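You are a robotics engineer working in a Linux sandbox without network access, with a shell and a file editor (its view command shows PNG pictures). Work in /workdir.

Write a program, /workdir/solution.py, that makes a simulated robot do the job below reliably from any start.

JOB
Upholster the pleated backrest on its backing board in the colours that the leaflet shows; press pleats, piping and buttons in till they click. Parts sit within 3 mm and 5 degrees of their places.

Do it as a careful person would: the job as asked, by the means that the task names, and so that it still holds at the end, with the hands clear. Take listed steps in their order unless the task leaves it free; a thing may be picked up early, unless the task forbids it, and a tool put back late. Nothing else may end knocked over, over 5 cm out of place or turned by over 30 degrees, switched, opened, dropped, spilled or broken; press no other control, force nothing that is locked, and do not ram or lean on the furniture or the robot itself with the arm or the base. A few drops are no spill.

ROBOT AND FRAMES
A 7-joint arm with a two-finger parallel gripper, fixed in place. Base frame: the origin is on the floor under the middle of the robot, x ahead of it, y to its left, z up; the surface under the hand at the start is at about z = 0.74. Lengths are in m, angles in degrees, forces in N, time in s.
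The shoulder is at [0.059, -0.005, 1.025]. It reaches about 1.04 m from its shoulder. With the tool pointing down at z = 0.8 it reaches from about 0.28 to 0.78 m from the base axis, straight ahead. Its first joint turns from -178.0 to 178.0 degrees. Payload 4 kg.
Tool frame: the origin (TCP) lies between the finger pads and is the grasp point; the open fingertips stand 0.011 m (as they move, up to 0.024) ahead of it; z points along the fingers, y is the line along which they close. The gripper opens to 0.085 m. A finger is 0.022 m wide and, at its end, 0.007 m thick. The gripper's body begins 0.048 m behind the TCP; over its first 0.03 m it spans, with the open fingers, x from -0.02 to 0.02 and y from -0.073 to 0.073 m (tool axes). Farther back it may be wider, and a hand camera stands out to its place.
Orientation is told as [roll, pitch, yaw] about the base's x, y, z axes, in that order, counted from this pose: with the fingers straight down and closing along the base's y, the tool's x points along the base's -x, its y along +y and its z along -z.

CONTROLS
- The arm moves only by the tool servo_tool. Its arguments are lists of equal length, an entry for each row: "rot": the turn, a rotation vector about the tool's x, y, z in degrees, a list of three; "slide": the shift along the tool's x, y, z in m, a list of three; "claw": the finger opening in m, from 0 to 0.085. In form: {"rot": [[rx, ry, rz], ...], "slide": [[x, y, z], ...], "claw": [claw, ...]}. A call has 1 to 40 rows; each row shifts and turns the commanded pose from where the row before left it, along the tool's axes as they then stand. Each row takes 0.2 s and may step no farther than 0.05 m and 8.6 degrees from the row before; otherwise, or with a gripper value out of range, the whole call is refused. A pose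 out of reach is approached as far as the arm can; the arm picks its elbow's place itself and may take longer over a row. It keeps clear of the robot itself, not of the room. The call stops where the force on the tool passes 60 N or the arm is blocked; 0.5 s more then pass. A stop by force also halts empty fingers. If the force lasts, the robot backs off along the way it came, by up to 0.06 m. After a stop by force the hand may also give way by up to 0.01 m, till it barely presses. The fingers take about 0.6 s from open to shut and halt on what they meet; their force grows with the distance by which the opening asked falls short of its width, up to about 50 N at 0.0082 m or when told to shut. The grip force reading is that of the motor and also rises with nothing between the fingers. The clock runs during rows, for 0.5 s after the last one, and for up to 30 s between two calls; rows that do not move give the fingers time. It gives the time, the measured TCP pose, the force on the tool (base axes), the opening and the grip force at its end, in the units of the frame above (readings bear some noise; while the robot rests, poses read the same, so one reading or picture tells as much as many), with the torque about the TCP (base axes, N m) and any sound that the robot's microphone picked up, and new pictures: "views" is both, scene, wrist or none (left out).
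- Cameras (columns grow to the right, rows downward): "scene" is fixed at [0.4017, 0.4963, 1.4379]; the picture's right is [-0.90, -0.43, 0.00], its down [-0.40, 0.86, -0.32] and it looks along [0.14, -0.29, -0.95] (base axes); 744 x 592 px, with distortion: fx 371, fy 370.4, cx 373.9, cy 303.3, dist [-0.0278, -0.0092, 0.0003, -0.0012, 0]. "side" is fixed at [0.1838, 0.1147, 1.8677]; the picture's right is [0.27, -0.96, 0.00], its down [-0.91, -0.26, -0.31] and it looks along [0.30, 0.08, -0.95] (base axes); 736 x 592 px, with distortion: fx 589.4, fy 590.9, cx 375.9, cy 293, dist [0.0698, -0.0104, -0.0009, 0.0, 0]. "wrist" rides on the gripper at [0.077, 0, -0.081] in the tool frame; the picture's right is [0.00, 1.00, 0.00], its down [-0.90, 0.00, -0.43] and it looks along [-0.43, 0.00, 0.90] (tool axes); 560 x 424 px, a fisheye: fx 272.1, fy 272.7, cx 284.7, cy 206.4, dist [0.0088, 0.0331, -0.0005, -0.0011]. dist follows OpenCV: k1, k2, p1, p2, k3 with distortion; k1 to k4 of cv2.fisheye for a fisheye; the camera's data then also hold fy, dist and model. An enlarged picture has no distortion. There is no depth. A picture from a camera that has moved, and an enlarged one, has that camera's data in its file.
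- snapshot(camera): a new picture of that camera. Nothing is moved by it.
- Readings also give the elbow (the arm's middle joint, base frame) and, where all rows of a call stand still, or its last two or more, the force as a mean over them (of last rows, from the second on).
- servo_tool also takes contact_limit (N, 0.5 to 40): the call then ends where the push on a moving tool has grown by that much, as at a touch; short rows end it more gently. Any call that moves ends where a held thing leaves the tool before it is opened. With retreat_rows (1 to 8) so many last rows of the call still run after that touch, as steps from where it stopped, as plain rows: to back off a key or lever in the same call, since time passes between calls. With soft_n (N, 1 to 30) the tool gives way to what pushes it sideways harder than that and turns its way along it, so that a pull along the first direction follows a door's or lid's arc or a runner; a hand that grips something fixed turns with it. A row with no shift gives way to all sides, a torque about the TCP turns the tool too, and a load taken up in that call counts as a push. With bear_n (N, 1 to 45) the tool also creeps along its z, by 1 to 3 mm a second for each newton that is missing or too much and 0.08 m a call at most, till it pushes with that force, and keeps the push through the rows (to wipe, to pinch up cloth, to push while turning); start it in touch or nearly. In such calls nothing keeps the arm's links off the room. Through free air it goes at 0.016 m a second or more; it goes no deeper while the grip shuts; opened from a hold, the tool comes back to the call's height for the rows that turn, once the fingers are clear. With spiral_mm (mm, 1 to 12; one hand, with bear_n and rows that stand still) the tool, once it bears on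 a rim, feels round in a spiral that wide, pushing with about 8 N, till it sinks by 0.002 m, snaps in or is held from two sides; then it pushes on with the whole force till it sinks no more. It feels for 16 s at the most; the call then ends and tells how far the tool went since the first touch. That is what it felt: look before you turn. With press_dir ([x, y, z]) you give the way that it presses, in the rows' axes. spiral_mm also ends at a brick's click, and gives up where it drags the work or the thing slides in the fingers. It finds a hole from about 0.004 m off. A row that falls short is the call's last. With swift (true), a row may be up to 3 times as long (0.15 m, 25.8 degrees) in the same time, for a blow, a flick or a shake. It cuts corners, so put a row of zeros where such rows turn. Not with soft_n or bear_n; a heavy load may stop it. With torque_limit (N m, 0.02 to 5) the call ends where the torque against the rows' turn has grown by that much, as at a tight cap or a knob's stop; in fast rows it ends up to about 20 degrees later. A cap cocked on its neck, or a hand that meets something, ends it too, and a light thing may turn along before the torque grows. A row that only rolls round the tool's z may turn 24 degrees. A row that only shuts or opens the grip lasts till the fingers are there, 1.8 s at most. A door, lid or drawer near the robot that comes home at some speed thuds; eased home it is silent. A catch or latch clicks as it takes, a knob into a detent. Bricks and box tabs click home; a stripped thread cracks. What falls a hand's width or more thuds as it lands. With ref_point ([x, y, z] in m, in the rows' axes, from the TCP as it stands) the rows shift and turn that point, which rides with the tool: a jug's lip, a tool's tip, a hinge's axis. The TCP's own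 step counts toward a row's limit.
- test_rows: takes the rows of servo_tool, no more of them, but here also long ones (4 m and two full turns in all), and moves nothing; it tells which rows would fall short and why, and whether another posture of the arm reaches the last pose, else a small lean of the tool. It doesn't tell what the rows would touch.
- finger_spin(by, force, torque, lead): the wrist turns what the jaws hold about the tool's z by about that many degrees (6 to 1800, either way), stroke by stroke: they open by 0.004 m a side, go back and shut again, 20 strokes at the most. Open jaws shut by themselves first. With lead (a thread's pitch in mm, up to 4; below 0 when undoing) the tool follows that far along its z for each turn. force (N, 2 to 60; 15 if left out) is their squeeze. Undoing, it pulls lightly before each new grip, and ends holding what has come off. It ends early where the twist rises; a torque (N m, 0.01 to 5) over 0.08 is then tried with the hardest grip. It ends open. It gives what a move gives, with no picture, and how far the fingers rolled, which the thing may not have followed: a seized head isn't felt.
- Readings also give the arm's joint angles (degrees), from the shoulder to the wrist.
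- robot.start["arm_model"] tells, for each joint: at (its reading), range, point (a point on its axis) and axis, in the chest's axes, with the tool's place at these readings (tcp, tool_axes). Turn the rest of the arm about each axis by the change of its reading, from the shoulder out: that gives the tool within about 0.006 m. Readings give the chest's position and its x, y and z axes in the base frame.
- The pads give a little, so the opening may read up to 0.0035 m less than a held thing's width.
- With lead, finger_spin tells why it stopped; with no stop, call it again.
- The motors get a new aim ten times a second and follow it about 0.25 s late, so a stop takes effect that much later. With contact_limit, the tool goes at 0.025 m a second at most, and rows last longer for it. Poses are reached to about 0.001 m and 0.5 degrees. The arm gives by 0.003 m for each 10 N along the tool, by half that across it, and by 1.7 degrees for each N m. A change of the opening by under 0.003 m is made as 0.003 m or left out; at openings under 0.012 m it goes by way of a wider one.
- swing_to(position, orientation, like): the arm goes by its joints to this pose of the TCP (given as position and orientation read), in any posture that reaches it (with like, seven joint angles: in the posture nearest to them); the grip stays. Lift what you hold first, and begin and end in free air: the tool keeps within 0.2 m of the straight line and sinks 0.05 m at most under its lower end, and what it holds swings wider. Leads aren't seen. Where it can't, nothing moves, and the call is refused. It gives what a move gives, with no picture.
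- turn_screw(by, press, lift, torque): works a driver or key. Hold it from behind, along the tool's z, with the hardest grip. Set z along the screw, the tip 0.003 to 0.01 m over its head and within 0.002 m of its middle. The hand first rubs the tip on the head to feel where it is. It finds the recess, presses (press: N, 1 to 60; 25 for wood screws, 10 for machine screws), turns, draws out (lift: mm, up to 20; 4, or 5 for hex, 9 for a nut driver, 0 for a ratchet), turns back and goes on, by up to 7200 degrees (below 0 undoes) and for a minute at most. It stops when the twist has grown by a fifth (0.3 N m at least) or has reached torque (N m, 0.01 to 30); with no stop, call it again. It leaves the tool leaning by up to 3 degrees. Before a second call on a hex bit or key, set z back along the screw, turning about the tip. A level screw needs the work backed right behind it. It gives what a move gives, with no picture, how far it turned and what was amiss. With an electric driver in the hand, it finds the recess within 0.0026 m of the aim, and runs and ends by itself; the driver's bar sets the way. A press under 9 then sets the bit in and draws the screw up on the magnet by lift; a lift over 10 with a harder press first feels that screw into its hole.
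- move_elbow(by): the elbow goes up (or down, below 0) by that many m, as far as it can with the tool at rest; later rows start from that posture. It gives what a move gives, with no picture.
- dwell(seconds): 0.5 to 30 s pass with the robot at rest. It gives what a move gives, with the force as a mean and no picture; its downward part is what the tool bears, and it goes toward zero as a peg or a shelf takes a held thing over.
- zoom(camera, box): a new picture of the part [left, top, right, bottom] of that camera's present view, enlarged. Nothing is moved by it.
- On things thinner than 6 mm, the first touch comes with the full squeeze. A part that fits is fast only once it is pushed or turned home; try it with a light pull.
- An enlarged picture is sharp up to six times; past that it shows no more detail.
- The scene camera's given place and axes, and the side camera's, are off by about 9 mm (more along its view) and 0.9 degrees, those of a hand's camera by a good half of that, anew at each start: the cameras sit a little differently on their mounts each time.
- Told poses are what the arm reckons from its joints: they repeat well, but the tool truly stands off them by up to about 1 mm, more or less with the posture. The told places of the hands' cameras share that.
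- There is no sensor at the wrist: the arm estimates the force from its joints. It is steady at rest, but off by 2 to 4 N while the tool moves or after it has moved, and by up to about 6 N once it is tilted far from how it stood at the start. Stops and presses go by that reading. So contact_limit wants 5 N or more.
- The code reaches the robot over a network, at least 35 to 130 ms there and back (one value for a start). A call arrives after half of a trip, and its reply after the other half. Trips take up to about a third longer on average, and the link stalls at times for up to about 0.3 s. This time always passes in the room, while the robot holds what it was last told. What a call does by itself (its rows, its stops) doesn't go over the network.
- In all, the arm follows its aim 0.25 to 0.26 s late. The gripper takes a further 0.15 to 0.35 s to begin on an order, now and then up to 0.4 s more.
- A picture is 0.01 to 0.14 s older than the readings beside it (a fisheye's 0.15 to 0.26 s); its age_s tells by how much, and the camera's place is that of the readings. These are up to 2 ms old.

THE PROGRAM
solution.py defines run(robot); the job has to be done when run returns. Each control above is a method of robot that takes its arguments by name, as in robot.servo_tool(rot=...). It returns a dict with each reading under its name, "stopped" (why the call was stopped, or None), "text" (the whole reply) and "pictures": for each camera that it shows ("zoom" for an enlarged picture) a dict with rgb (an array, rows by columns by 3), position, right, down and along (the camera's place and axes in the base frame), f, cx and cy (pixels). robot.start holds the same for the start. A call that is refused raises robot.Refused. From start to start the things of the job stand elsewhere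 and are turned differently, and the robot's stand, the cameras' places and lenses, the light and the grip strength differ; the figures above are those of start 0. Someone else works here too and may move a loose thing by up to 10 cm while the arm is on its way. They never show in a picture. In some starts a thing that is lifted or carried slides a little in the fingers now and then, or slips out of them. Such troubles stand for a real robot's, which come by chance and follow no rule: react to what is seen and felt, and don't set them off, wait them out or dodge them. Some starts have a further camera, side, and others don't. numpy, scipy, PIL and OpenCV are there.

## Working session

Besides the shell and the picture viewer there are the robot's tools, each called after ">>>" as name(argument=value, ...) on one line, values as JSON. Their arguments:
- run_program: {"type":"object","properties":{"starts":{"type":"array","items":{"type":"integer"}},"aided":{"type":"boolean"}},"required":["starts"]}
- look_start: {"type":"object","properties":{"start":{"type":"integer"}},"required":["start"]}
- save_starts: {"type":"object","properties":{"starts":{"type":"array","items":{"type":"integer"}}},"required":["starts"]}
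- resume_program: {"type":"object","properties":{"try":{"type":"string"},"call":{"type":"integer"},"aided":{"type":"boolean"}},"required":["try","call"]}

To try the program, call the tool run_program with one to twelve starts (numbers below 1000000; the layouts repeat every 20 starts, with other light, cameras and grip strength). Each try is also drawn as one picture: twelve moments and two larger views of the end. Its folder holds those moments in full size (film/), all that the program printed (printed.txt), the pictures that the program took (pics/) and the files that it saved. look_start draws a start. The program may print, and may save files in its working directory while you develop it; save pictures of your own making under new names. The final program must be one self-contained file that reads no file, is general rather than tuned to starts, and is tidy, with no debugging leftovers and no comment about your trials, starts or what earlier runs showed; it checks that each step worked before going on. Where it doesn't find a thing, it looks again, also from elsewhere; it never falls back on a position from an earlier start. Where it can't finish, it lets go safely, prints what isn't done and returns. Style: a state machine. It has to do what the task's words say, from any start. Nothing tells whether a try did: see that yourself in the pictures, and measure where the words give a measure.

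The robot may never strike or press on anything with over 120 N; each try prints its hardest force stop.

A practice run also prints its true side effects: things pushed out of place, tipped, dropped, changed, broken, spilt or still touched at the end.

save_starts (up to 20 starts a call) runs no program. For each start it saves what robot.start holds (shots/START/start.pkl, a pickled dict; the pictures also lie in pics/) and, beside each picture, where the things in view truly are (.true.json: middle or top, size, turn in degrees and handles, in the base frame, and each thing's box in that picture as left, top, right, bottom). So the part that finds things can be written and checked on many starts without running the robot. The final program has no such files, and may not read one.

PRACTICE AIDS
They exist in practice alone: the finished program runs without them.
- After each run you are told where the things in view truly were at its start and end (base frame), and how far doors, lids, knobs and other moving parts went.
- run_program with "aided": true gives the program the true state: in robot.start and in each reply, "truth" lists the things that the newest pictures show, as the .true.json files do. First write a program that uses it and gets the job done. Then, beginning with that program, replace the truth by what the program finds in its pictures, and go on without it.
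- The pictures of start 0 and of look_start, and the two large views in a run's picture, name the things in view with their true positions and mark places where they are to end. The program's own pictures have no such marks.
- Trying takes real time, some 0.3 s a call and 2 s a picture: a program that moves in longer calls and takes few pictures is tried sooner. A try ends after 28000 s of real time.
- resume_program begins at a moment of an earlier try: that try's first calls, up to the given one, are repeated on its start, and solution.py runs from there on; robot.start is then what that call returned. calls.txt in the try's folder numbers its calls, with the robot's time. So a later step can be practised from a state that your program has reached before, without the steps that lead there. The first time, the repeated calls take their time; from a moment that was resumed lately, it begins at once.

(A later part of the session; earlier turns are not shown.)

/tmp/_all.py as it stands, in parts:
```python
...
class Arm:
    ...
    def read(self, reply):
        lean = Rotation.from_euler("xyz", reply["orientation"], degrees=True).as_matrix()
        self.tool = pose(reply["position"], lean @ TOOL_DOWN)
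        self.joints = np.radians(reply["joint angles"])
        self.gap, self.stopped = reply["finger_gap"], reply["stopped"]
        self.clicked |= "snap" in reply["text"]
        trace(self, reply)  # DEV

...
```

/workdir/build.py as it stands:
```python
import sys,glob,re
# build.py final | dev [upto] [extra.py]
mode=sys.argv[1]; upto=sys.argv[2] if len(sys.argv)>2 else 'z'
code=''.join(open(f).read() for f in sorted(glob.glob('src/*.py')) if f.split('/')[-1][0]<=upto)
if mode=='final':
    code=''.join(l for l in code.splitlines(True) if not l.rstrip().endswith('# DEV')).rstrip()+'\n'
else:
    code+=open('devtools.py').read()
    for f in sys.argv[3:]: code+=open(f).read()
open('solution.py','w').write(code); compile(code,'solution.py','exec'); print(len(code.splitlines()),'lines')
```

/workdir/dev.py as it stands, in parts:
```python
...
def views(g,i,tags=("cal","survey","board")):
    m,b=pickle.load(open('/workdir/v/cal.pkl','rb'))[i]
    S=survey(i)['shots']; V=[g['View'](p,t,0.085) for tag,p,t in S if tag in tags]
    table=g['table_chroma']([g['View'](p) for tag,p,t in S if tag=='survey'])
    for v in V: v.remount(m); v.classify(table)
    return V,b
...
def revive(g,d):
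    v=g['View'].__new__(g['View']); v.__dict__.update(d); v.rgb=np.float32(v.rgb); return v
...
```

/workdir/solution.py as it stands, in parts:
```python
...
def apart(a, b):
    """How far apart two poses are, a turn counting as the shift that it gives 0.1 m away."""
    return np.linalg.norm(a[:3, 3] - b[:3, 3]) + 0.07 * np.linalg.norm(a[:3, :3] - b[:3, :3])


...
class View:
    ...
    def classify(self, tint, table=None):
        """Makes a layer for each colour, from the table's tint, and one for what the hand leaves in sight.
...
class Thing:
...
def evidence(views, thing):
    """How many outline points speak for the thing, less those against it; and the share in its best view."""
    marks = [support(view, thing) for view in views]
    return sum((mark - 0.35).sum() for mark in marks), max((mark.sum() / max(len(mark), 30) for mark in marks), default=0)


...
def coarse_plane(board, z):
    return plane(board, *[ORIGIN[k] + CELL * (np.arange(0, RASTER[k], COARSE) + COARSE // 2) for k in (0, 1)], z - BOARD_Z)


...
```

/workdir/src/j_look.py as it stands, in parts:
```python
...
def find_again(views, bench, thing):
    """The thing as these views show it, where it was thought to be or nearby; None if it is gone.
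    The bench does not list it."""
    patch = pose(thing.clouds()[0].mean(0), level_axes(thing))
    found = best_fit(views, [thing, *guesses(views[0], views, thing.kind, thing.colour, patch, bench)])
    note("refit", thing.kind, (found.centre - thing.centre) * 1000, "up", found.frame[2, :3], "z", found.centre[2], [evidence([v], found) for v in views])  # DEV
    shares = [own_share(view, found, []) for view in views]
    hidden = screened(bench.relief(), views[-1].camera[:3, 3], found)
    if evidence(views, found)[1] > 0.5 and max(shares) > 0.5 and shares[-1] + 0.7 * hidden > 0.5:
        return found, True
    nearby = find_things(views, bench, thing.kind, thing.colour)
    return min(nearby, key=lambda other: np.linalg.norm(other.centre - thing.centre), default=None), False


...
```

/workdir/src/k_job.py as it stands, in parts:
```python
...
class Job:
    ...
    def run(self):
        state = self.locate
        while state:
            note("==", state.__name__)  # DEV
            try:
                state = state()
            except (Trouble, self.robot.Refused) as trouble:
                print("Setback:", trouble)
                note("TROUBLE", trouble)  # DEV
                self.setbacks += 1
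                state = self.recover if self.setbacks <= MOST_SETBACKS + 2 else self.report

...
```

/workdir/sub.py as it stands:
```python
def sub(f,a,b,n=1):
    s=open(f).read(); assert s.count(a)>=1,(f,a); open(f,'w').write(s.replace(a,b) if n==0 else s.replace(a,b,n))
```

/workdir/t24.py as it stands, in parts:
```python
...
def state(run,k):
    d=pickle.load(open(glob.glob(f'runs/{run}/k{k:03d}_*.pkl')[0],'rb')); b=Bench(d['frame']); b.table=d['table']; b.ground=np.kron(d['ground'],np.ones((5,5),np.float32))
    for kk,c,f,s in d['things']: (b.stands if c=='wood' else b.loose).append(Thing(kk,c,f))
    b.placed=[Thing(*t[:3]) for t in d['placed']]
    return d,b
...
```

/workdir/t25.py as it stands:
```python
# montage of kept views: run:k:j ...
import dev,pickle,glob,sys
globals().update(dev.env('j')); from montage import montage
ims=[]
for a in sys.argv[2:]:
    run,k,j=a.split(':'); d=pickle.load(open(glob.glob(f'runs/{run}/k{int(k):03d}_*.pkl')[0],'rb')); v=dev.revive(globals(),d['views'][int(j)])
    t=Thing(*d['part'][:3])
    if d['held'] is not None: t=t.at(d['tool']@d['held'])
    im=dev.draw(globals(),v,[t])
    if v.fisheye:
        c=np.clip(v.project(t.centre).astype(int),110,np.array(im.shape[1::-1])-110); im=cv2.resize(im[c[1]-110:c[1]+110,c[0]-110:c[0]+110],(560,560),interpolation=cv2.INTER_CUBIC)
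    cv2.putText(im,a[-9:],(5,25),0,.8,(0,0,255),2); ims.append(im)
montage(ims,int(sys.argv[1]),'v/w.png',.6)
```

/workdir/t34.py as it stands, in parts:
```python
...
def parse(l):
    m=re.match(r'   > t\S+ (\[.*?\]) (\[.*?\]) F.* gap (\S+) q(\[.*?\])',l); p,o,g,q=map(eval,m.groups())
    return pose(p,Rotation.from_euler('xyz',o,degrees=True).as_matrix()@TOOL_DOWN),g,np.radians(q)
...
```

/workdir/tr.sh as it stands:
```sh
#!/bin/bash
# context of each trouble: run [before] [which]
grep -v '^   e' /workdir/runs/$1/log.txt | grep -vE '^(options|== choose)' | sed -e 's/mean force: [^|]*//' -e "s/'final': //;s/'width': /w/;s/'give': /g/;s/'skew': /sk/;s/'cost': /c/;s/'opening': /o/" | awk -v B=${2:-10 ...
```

```bash
cd /workdir && for r in 039_start150 039_start152 039_start141 039_start143; do echo "#### $r"; ./tr.sh $r 9 0 215 | grep -v elbow; done
```

```text
#### 039_start150
--- 1
   > t93.8 [0.4157, 0.217, 0.8365] [0.2, -0.1, 1.1] F[0.2, 1.4, -2.1] gap 0.0853 q[-4, 44, -54, 108, 45, 52, 108] 
   > t95.7 [0.4157, 0.2169, 0.8364] [0.2, -0.1, 1.1] F[-1.6, -0.1, -2.4] gap 0.0853 q[16, 33, -22, 109, 18, 41, 133] 
keep 3 look 95.7
refit pleat [-0.315, -0.249, -0.08] up [-0.0, 0.0, 1.0] z 0.758 [[31.2, 1.0], [-16.8, 0.0]]
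STEP 17 place pleat [0.416, 0.216, 0.758] {w0.046, g0.009, True, sk0, c0.0, o0.06} [0.0, 0.0, -1.0]
== grip
   > t98.6 [0.4159, 0.2161, 0.8108] [0.2, -0.1, 1.1] F[-1.2, 1.7, -0.4] gap 0.0598 q[17, 36, -21, 110, 20, 37, 132] 
   > t100.5 [0.416, 0.2163, 0.7912] [0.3, 0.0, 1.1] F[-1.0, 1.7, -0.6] gap 0.0605 q[17, 38, -20, 111, 21, 34, 130] stopped in row 6: touch'
   > t101.7 [0.4159, 0.217, 0.789] [0.5, -0.1, 1.3] F[-1.2, 0.1, -1.5] gap 0.0605 q[17, 38, -20, 111, 21, 34, 130] stopped in row 3: touch'
TROUBLE the fingers met something on their way to a pleat
--- 2
   > t1140.7 [0.4398, -0.1869, 0.8562] [-0.2, -28.1, 59.2] F[-1.5, 2.5, 0.2] gap 0.0211 q[-51, 35, -7, 106, -31, 50, -54] stopped in row 5: touch'
   > t1142.0 [0.4395, -0.187, 0.8562] [-0.4, -28.3, 59.2] F[-1.8, 3.2, -0.7] gap 0.0211 q[-51, 35, -7, 106, -31, 50, -54] stopped in row 3: touch'
tap [0.0, -3.5, 0.0] [-0.3, -4.3, -0.3]
   > t1142.8 [0.4396, -0.1862, 0.8612] [-0.4, -28.3, 59.2] F[-1.7, 1.8, -1.8] gap 0.0211 q[-51, 34, -7, 106, -31, 51, -54] 
   > t1144.0 [0.4359, -0.1823, 0.8615] [0.1, -28.1, 59.0] F[-0.8, 2.3, 0.4] gap 0.0211 q[-50, 34, -7, 107, -31, 51, -54] 
   > t1145.5 [0.4359, -0.1826, 0.8561] [0.1, -28.0, 59.0] F[-1.3, 2.6, -0.8] gap 0.0211 q[-50, 34, -7, 107, -31, 50, -54] stopped in row 4: touch'
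   > t1146.7 [0.4359, -0.1825, 0.8561] [0.1, -28.0, 59.0] F[-1.9, 2.3, 0.7] gap 0.0211 q[-50, 34, -7, 107, -31, 50, -54] stopped in row 3: touch'
tap [-4.0, 0.0, 0.0] [-3.9, 0.2, -0.4]
   > t1147.5 [0.4358, -0.1823, 0.8618] [0.1, -28.0, 59.0] F[-1.0, 2.9, -0.4] gap 0.0211 q[-50, 34, -7, 107, -31, 51, -54] 
TROUBLE a button's shank did not find its hole
#### 039_start152
--- 1
   > t146.0 [0.5837, 0.3182, 0.8579] [-7.6, 17.9, -175.7] F[0.0, -1.1, 2.3] gap 0.0852 q[31, 40, -1, 90, 4, 31, -29] 
   > t148.2 [0.6295, 0.336, 0.8364] [0.0, 0.0, -173.5] F[-1.4, -2.8, 0.8] gap 0.0852 q[30, 59, -2, 48, 2, 72, -25] 
keep 11 look 148.2
refit pleat [-0.416, -0.292, 0.003] up [-0.002, -0.0, 1.0] z 0.7581 [[31.2, 1.0], [30.6484, 0.9885]]
STEP 15 place pleat [0.649, 0.338, 0.758] {w0.046, g0.009, True, sk0, c0.2, o0.06} [0.0, 0.0, -1.0]
== grip
   > t150.9 [0.6283, 0.3355, 0.8109] [0.0, 0.0, -173.5] F[-0.2, -1.2, 1.0] gap 0.06 q[30, 60, -2, 50, 2, 69, -25] 
   > t152.7 [0.629, 0.3364, 0.7928] [0.0, 0.0, -173.5] F[-0.4, 0.2, 1.9] gap 0.06 q[30, 62, -2, 51, 2, 67, -25] stopped in row 6: touch'
   > t153.9 [0.6292, 0.3367, 0.7926] [0.1, 0.0, -173.5] F[-1.2, 0.4, 1.1] gap 0.06 q[30, 62, -2, 51, 2, 67, -25] stopped in row 3: touch'
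TROUBLE the fingers met something on their way to a pleat
#### 039_start141
--- 1
   > t429.9 [0.3669, -0.6975, 0.8176] [-0.1, 30.1, 55.9] F[0.7, -2.1, 1.2] gap 0.0851 q[-46, 70, 36, 40, -6, 62, -66] 
   > t431.4 [0.3665, -0.6974, 0.8177] [-0.1, 30.0, 55.8] F[-0.1, -1.6, 0.6] gap 0.0851 q[-50, 69, 20, 39, 10, 62, -73] 
keep 35 look 431.4
refit strip [-0.32, 0.777, -0.006] up [-0.0, -0.995, 0.104] z 0.7457 [[47.8799, 0.9884], [49.4, 1.0]]
STEP 9 park strip [0.348, -0.723, 0.746] {w0.0328, g0.0035, False, sk15, c2.0615, o0.0528} [-0.28, -0.414, -0.866]
== grip
   > t434.1 [0.3488, -0.7216, 0.8142] [-0.1, 30.0, 55.9] F[0.0, -1.3, 0.0] gap 0.0531 q[-53, 71, 20, 34, 10, 63, -70] 
   > t436.7 [0.3488, -0.7217, 0.766] [-0.1, 30.0, 55.8] F[-0.3, -1.0, 1.2] gap 0.0531 q[-53, 74, 18, 36, 12, 59, -73] 
   > t438.3 [0.3488, -0.7217, 0.7664] [-0.1, 30.0, 55.8] F[-0.3, -1.1, 1.1] gap 0.0 q[-53, 74, 18, 36, 12, 59, -73] 
TROUBLE the fingers did not close on the strip
--- 2
   > t1099.1 [0.5592, 0.112, 0.8261] [-11.6, -0.3, 158.2] F[-0.1, 0.4, 2.7] gap 0.0851 q[13, 38, 10, 98, -25, 42, -9] 
keep 76 look 1099.1
refit button [0.1, -1.2, 0.0] up [0.987, 0.0, 0.158] z 0.7516 [[54.4605, 0.9833], [47.416, 0.9145]]
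STEP 1 park button [0.532, 0.139, 0.752] {w0.006, g0.0025, False, sk0, c2.7619, o0.014} [-0.4, 0.353, -0.846]
== grip
   > t1102.9 [0.5517, 0.1263, 0.8162] [-13.6, -29.8, 164.8] F[-0.4, 1.7, 1.8] gap 0.0145 q[4, 58, 5, 66, -25, 83, -10] 
   > t1105.8 [0.5522, 0.1266, 0.7729] [-13.7, -29.8, 164.9] F[-0.9, -0.5, 4.2] gap 0.0147 q[4, 61, 5, 67, -26, 79, -8] stopped in row 10: touch'
   > t1106.6 [0.5521, 0.1264, 0.7727] [-13.8, -29.7, 164.9] F[-0.5, -0.1, 8.0] gap 0.0147 q[4, 61, 5, 67, -26, 79, -8] 
   > t1108.4 [0.5538, 0.125, 0.7753] [-13.8, -29.2, 164.7] F[2.2, -0.4, 11.3] gap 0.0 q[4, 61, 5, 67, -26, 79, -8] 
TROUBLE the fingers did not close on the button
#### 039_start143
--- 1
   > t425.6 [0.8119, 0.1035, 0.8543] [-17.1, 12.4, 88.6] F[1.3, -1.1, 2.5] gap 0.0851 q[21, 64, 25, 40, -7, 64, -100] 
   > t427.6 [0.8457, -0.0064, 0.8271] [-30.0, 1.6, 92.5] F[-0.2, 0.1, 1.1] gap 0.0851 q[3, 58, 8, 62, -13, 31, -78] 
keep 37 look 427.6
refit strip [-0.48, 0.534, -0.037] up [0.002, 0.994, 0.105] z 0.7457 [[26.2731, 0.6868], [22.0702, 0.6699]]
STEP 9 park strip [0.846, 0.046, 0.746] {w0.0328, g0.0035, False, sk-30, c4.1551, o0.0588} [0.233, 0.442, -0.866]
== grip
   > t431.8 [0.8445, 0.044, 0.814] [0.0, -30.2, 62.1] F[1.5, 0.5, 1.5] gap 0.0592 q[-8, 76, 0, 23, -30, 72, -103] 
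   > t434.4 [0.8449, 0.0447, 0.7667] [0.0, -30.2, 62.2] F[0.7, 1.2, 1.2] gap 0.0592 q[-8, 79, 0, 25, -30, 68, -101] 
   > t435.6 [0.848, 0.0423, 0.7788] [-0.9, -30.2, 62.5] F[0.9, -1.2, 14.4] gap 0.0 q[-8, 78, 0, 24, -30, 69, -101] 
TROUBLE the fingers did not close on the strip
```

```bash
cd /workdir && export OMP_NUM_THREADS=1; python3 - <<'E'
import glob,re,collections
C=collections.defaultdict(lambda:[0,0,[]])
for f in sorted(glob.glob('runs/03[0-9]_*/log.txt')):
    L=open(f).read().split('\n')
    for i,l in enumerate(L):
        if l.startswith('STEP') and L[i+1]=='== grip':
            m=re.match(r"STEP \d+ (\w+) (\w+) \[(.*?)\] \{'width': ([\d.]+).*'skew': ([-\d.]+).*'opening': ([\d.]+)\} \[(.*)\]",l)
            j=i+2
            while not L[j].startswith(('TROUBLE','keep','==')): j+=1
            bad=L[j].startswith('TROUBLE') and 'slipped' not in L[j]
            key=(m[2],round(float(m[4]),3) if m[2]=='button' else round(float(m[4]),2),min(30,15*round(abs(float(m[5]))/15)))
            C[key][0]+=1; C[key][1]+=bad
            if bad: C[key][2].append(f[5:17].replace('_start',':').rstrip('/lo')+L[j][19:26])
for k in sorted(C): print(k,C[k])
E
grep -E "^stock" runs/039_start152/log.txt | cut -c1-260;grep -E "^stock" runs/039_start150/log.txt | cut -c1-260; python3 t25.py 4 039_start150:3:0 039_start150:3:1 039_start152:11:0 039_start152:11:1
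```

```text
('bolster', 0.04, 0) [11, 1, ['037:140 met so']]
('bolster', 0.05, 0) [104, 0, []]
('button', 0.006, 0) [42, 3, ['030:39 met so', '037:159 met so', '039:141 did no']]
('button', 0.006, 15) [7, 0, []]
('button', 0.006, 30) [1, 0, []]
('button', 0.012, 0) [36, 0, []]
('button', 0.012, 15) [17, 0, []]
('button', 0.022, 0) [356, 0, []]
('button', 0.022, 15) [14, 0, []]
('button', 0.022, 30) [2, 0, []]
('pleat', 0.04, 0) [4, 0, []]
('pleat', 0.05, 0) [249, 2, ['039:150 met so', '039:152 met so']]
('strip', 0.01, 0) [78, 0, []]
('strip', 0.03, 0) [151, 6, ['030:60 did no', '030:60 did no', '036:133 met so', '036:133 met so', '036:133 met so', '036:133 met so']]
('strip', 0.03, 15) [21, 2, ['037:140 did no', '039:141 did no']]
('strip', 0.03, 30) [7, 2, ['037:142 did no', '039:143 did no']]
stock [['hw', [76, 412, 13], 0.97], ['rw', [-15, -409, -9], 0.71], ['bw', [-45, -231, 8], 0.97], ['bw', [-54, -320, 8], 0.95], ['pw', [-68, 311, 6], 0.97], ['pw', [-153, 182, 6], 0.95], ['pt', [75, 236, 6], 1.0], ['pt', [104, 307, 6], 1.0], ['pb', [-74, 410, 6
stock [['hw', [76, 412, 13], 0.97], ['rw', [-15, -409, -9], 0.77], ['bw', [-46, -230, 8], 0.99], ['bw', [-54, -320, 8], 0.98], ['pw', [-68, 311, 6], 0.98], ['pw', [-153, 181, 6], 0.98], ['pt', [153, 260, 6], 1.0], ['sr', [159, -353, -6], 1.0], ['sr', [-101, -3
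stock [['hw', [76, 412, 13], 1.0], ['rw', [-15, -408, -9], 1.0], ['bw', [-31, -221, 8], 1.0], ['bw', [5, -322, 8], 1.0], ['pw', [-100, 317, 6], 0.99], ['pw', [-87, 246, 6], 0.98], ['pt', [84, 257, 6], 1.0], ['pt', [88, 337, 6], 1.0], ['pb', [-129, 386, 6], 1.0
stock [['hw', [76, 412, 13], 1.0], ['rw', [-15, -408, -9], 0.99], ['bw', [-31, -221, 8], 1.0], ['bw', [5, -322, 8], 1.0], ['pw', [-87, 246, 6], 1.0], ['pw', [-100, 316, 6], 1.0], ['pt', [84, 257, 6], 1.0], ['pt', [88, 338, 6], 1.0], ['pb', [-157, 397, 6], 1.0]
```

View /workdir/v/w.png

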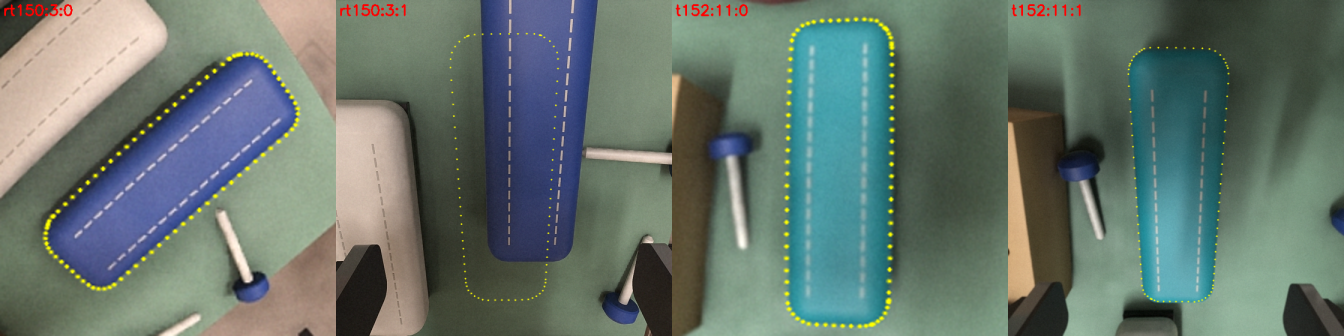

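```bash
cd /workdir && python3 - <<'E'
import glob,re
for f in sorted(glob.glob('runs/03[0-9]_*/log.txt')):
    L=open(f).read().split('\n')
    for i,l in enumerate(L):
        m=re.match(r'refit (\w+) \[.*?\] up \[(.*?)\] z (\S+) (.*)',l)
        if m:
            e=eval(m[4])
            if e[0][1]>0.5 and e[1][1]<0.35:
                nxt=[x for x in L[i+1:i+30] if x.startswith(('== grip','== push','== look','TROUBLE','keep','== settle'))][:2]
                print(f[5:17],L[i-1][:14],m[1],[[round(v,2) for v in x] for x in e],[n[:40] for n in nxt])
E
```

```text
031_start44/ keep 33 look 4 strip [[48.22, 0.99], [-26.6, 0.0]] ['== look', 'keep 34 look 471.2']
033_start108 keep 3 look 93 pleat [[31.2, 1.0], [-16.8, 0.0]] ['== look', 'keep 4 look 114.4']
033_start115 keep 7 look 11 pleat [[31.2, 1.0], [-16.56, 0.0]] ['== look', 'keep 8 look 117.8']
036_start121 keep 19 look 2 pleat [[31.11, 1.0], [-16.8, 0.0]] ['== look', 'keep 20 look 237.7']
036_start126 keep 11 look 1 pleat [[31.2, 1.0], [-16.8, 0.0]] ['== look', 'keep 12 look 143.9']
036_start137 keep 11 look 1 pleat [[31.2, 1.0], [-16.8, 0.0]] ['== look', 'keep 12 look 166.9']
037_start158 keep 79 look 1 button [[31.25, 0.71], [-3.06, 0.31]] ['== grip', 'keep 80 hand 1181.5']
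039_start146 keep 11 look 1 pleat [[31.2, 1.0], [-16.8, 0.0]] ['== look', 'keep 12 look 157.9']
039_start150 keep 3 look 95 pleat [[31.2, 1.0], [-16.8, 0.0]] ['== grip', 'TROUBLE the fingers met something on the']
039_start155 keep 11 look 1 pleat [[31.2, 1.0], [-16.8, 0.0]] ['== look', 'keep 12 look 165.6']
```

```bash
cd /workdir && export OMP_NUM_THREADS=1; python3 - <<'E'
from sub import sub
sub('src/j_look.py','''    if evidence(views, found)[1] > 0.5 and max(shares) > 0.5 and shares[-1] + 0.7 * hidden > 0.5:
''','''    still_there = min(shares[-1], 3 * evidence(views[-1:], found)[1]) + 0.7 * hidden > 0.5
    if evidence(views, found)[1] > 0.5 and max(shares) > 0.5 and still_there:
''')
sub('src/j_look.py','''    """The thing as these views show it, where it was thought to be or nearby; None if it is gone.
    The bench does not list it."""''','''    """The thing as these views show it, where it was thought to be or nearby (None if it is gone), and
    whether the last view bears that out.  The bench does not list it."""''')
sub('src/k_job.py','''            except (Trouble, self.robot.Refused) as trouble:
''','''            except (Trouble, ValueError, cv2.error, self.robot.Refused) as trouble:
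''')
E
cat > t49.py <<'E'
import sys
from t24 import *
for a in sys.argv[1:]:
    run,k=a.split(':'); d,b=state(run,int(k)); V=[dev.revive(globals(),v) for v in d['views']]; pts=coarse_plane(b.frame,.74)[b.table]
    for v in V: v.classify(d['tint'],pts)
    p=Thing(*d['part'][:3]); b.loose=[t for t in b.loose if apart(t.frame,p.frame)>1e-6]
    part,sure=find_again(V,b,p); print(a,sure,part and ((part.centre-p.centre)*1000).round())
E
python3 t49.py 039_start150:3 039_start152:11 037_start158:79 039_start155:11 039_start141:76 039_start143:37 | grep -v ^refit
python3 build.py final; grep -n "DEV\|note(\|keep(\|keep_state\|trace(\|\.share\|open(" solution.py; awk 'length>130' solution.py; grep -n "#" solution.py | grep -v "# ---"
python3 - <<'E'
import ast,re,collections
s=open('/workdir/solution.py').read(); t=ast.parse(s)
names=collections.Counter(re.findall(r'[A-Za-z_]\w*',s))
defs=set()
for n in ast.walk(t):
    if isinstance(n,(ast.FunctionDef,ast.ClassDef)): defs.add(n.name)
    if isinstance(n,ast.Name) and isinstance(n.ctx,ast.Store): defs.add(n.id)
    if isinstance(n,ast.Attribute) and isinstance(n.ctx,ast.Store): defs.add(n.attr)
print([d for d in defs if names[d]<2])
for f in ast.walk(t):
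    if isinstance(f,ast.FunctionDef):
        st={n.id for n in ast.walk(f) if isinstance(n,ast.Name) and isinstance(n.ctx,ast.Store)}|{a.arg for a in f.args.args}
        ld={n.id for n in ast.walk(f) if isinstance(n,ast.Name) and isinstance(n.ctx,ast.Load)}
        if st-ld-{'_','self'}: print(f.name,st-ld-{'_','self'})
E
```

```text
039_start150:3 False [-0. -0. -0.]
039_start152:11 True [-0. -0.  0.]
037_start158:79 True [-1.  1.  1.]
039_start155:11 False [-0. -0. -0.]
039_start141:76 True [ 0. -1.  0.]
039_start143:37 True [-0.  1. -0.]
2190 lines
15:# Geometry.  Lengths are in m and angles in degrees; a pose is a 4 x 4 matrix in the base frame.
108:# The arm
114:POST, POST_ROOM = np.array([-0.04, 0.17]), 0.1  # the post on the robot's own stand, and the arm's berth around it
356:# Pictures
481:# The backing board.  Its frame lies on its face: x away from the robot, y along its long sides.
583:# The things on the bench.  A part's z axis is its upright as it sits on the board; a long
584:# part's x axis runs along it; a button's origin is the middle of its head's rim.
768:# Finding things in pictures taken from above
933:# Room for the hand: the height of everything on the bench, on a raster in the board's frame
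1096:# Going places and looking
1246:# Planning how to take a part and where the hand has to bring it
1662:# Close looks: at the leaflet, at a part before it is taken, and at a part in the hand
1784:# The job, as a state machine
1815:    # Getting to know the bench
1888:    # Taking a part
1975:    # Making a part easier to take
2006:    # Fitting a part
2154:    # Troubles, and the end
[]
```

```bash
cd /workdir && cp -r src bak/src_040 && cp solution.py bak/final_040.py && md5sum solution.py
```

```text
0a596b0525c0487387f831a27146ae69  solution.py
```

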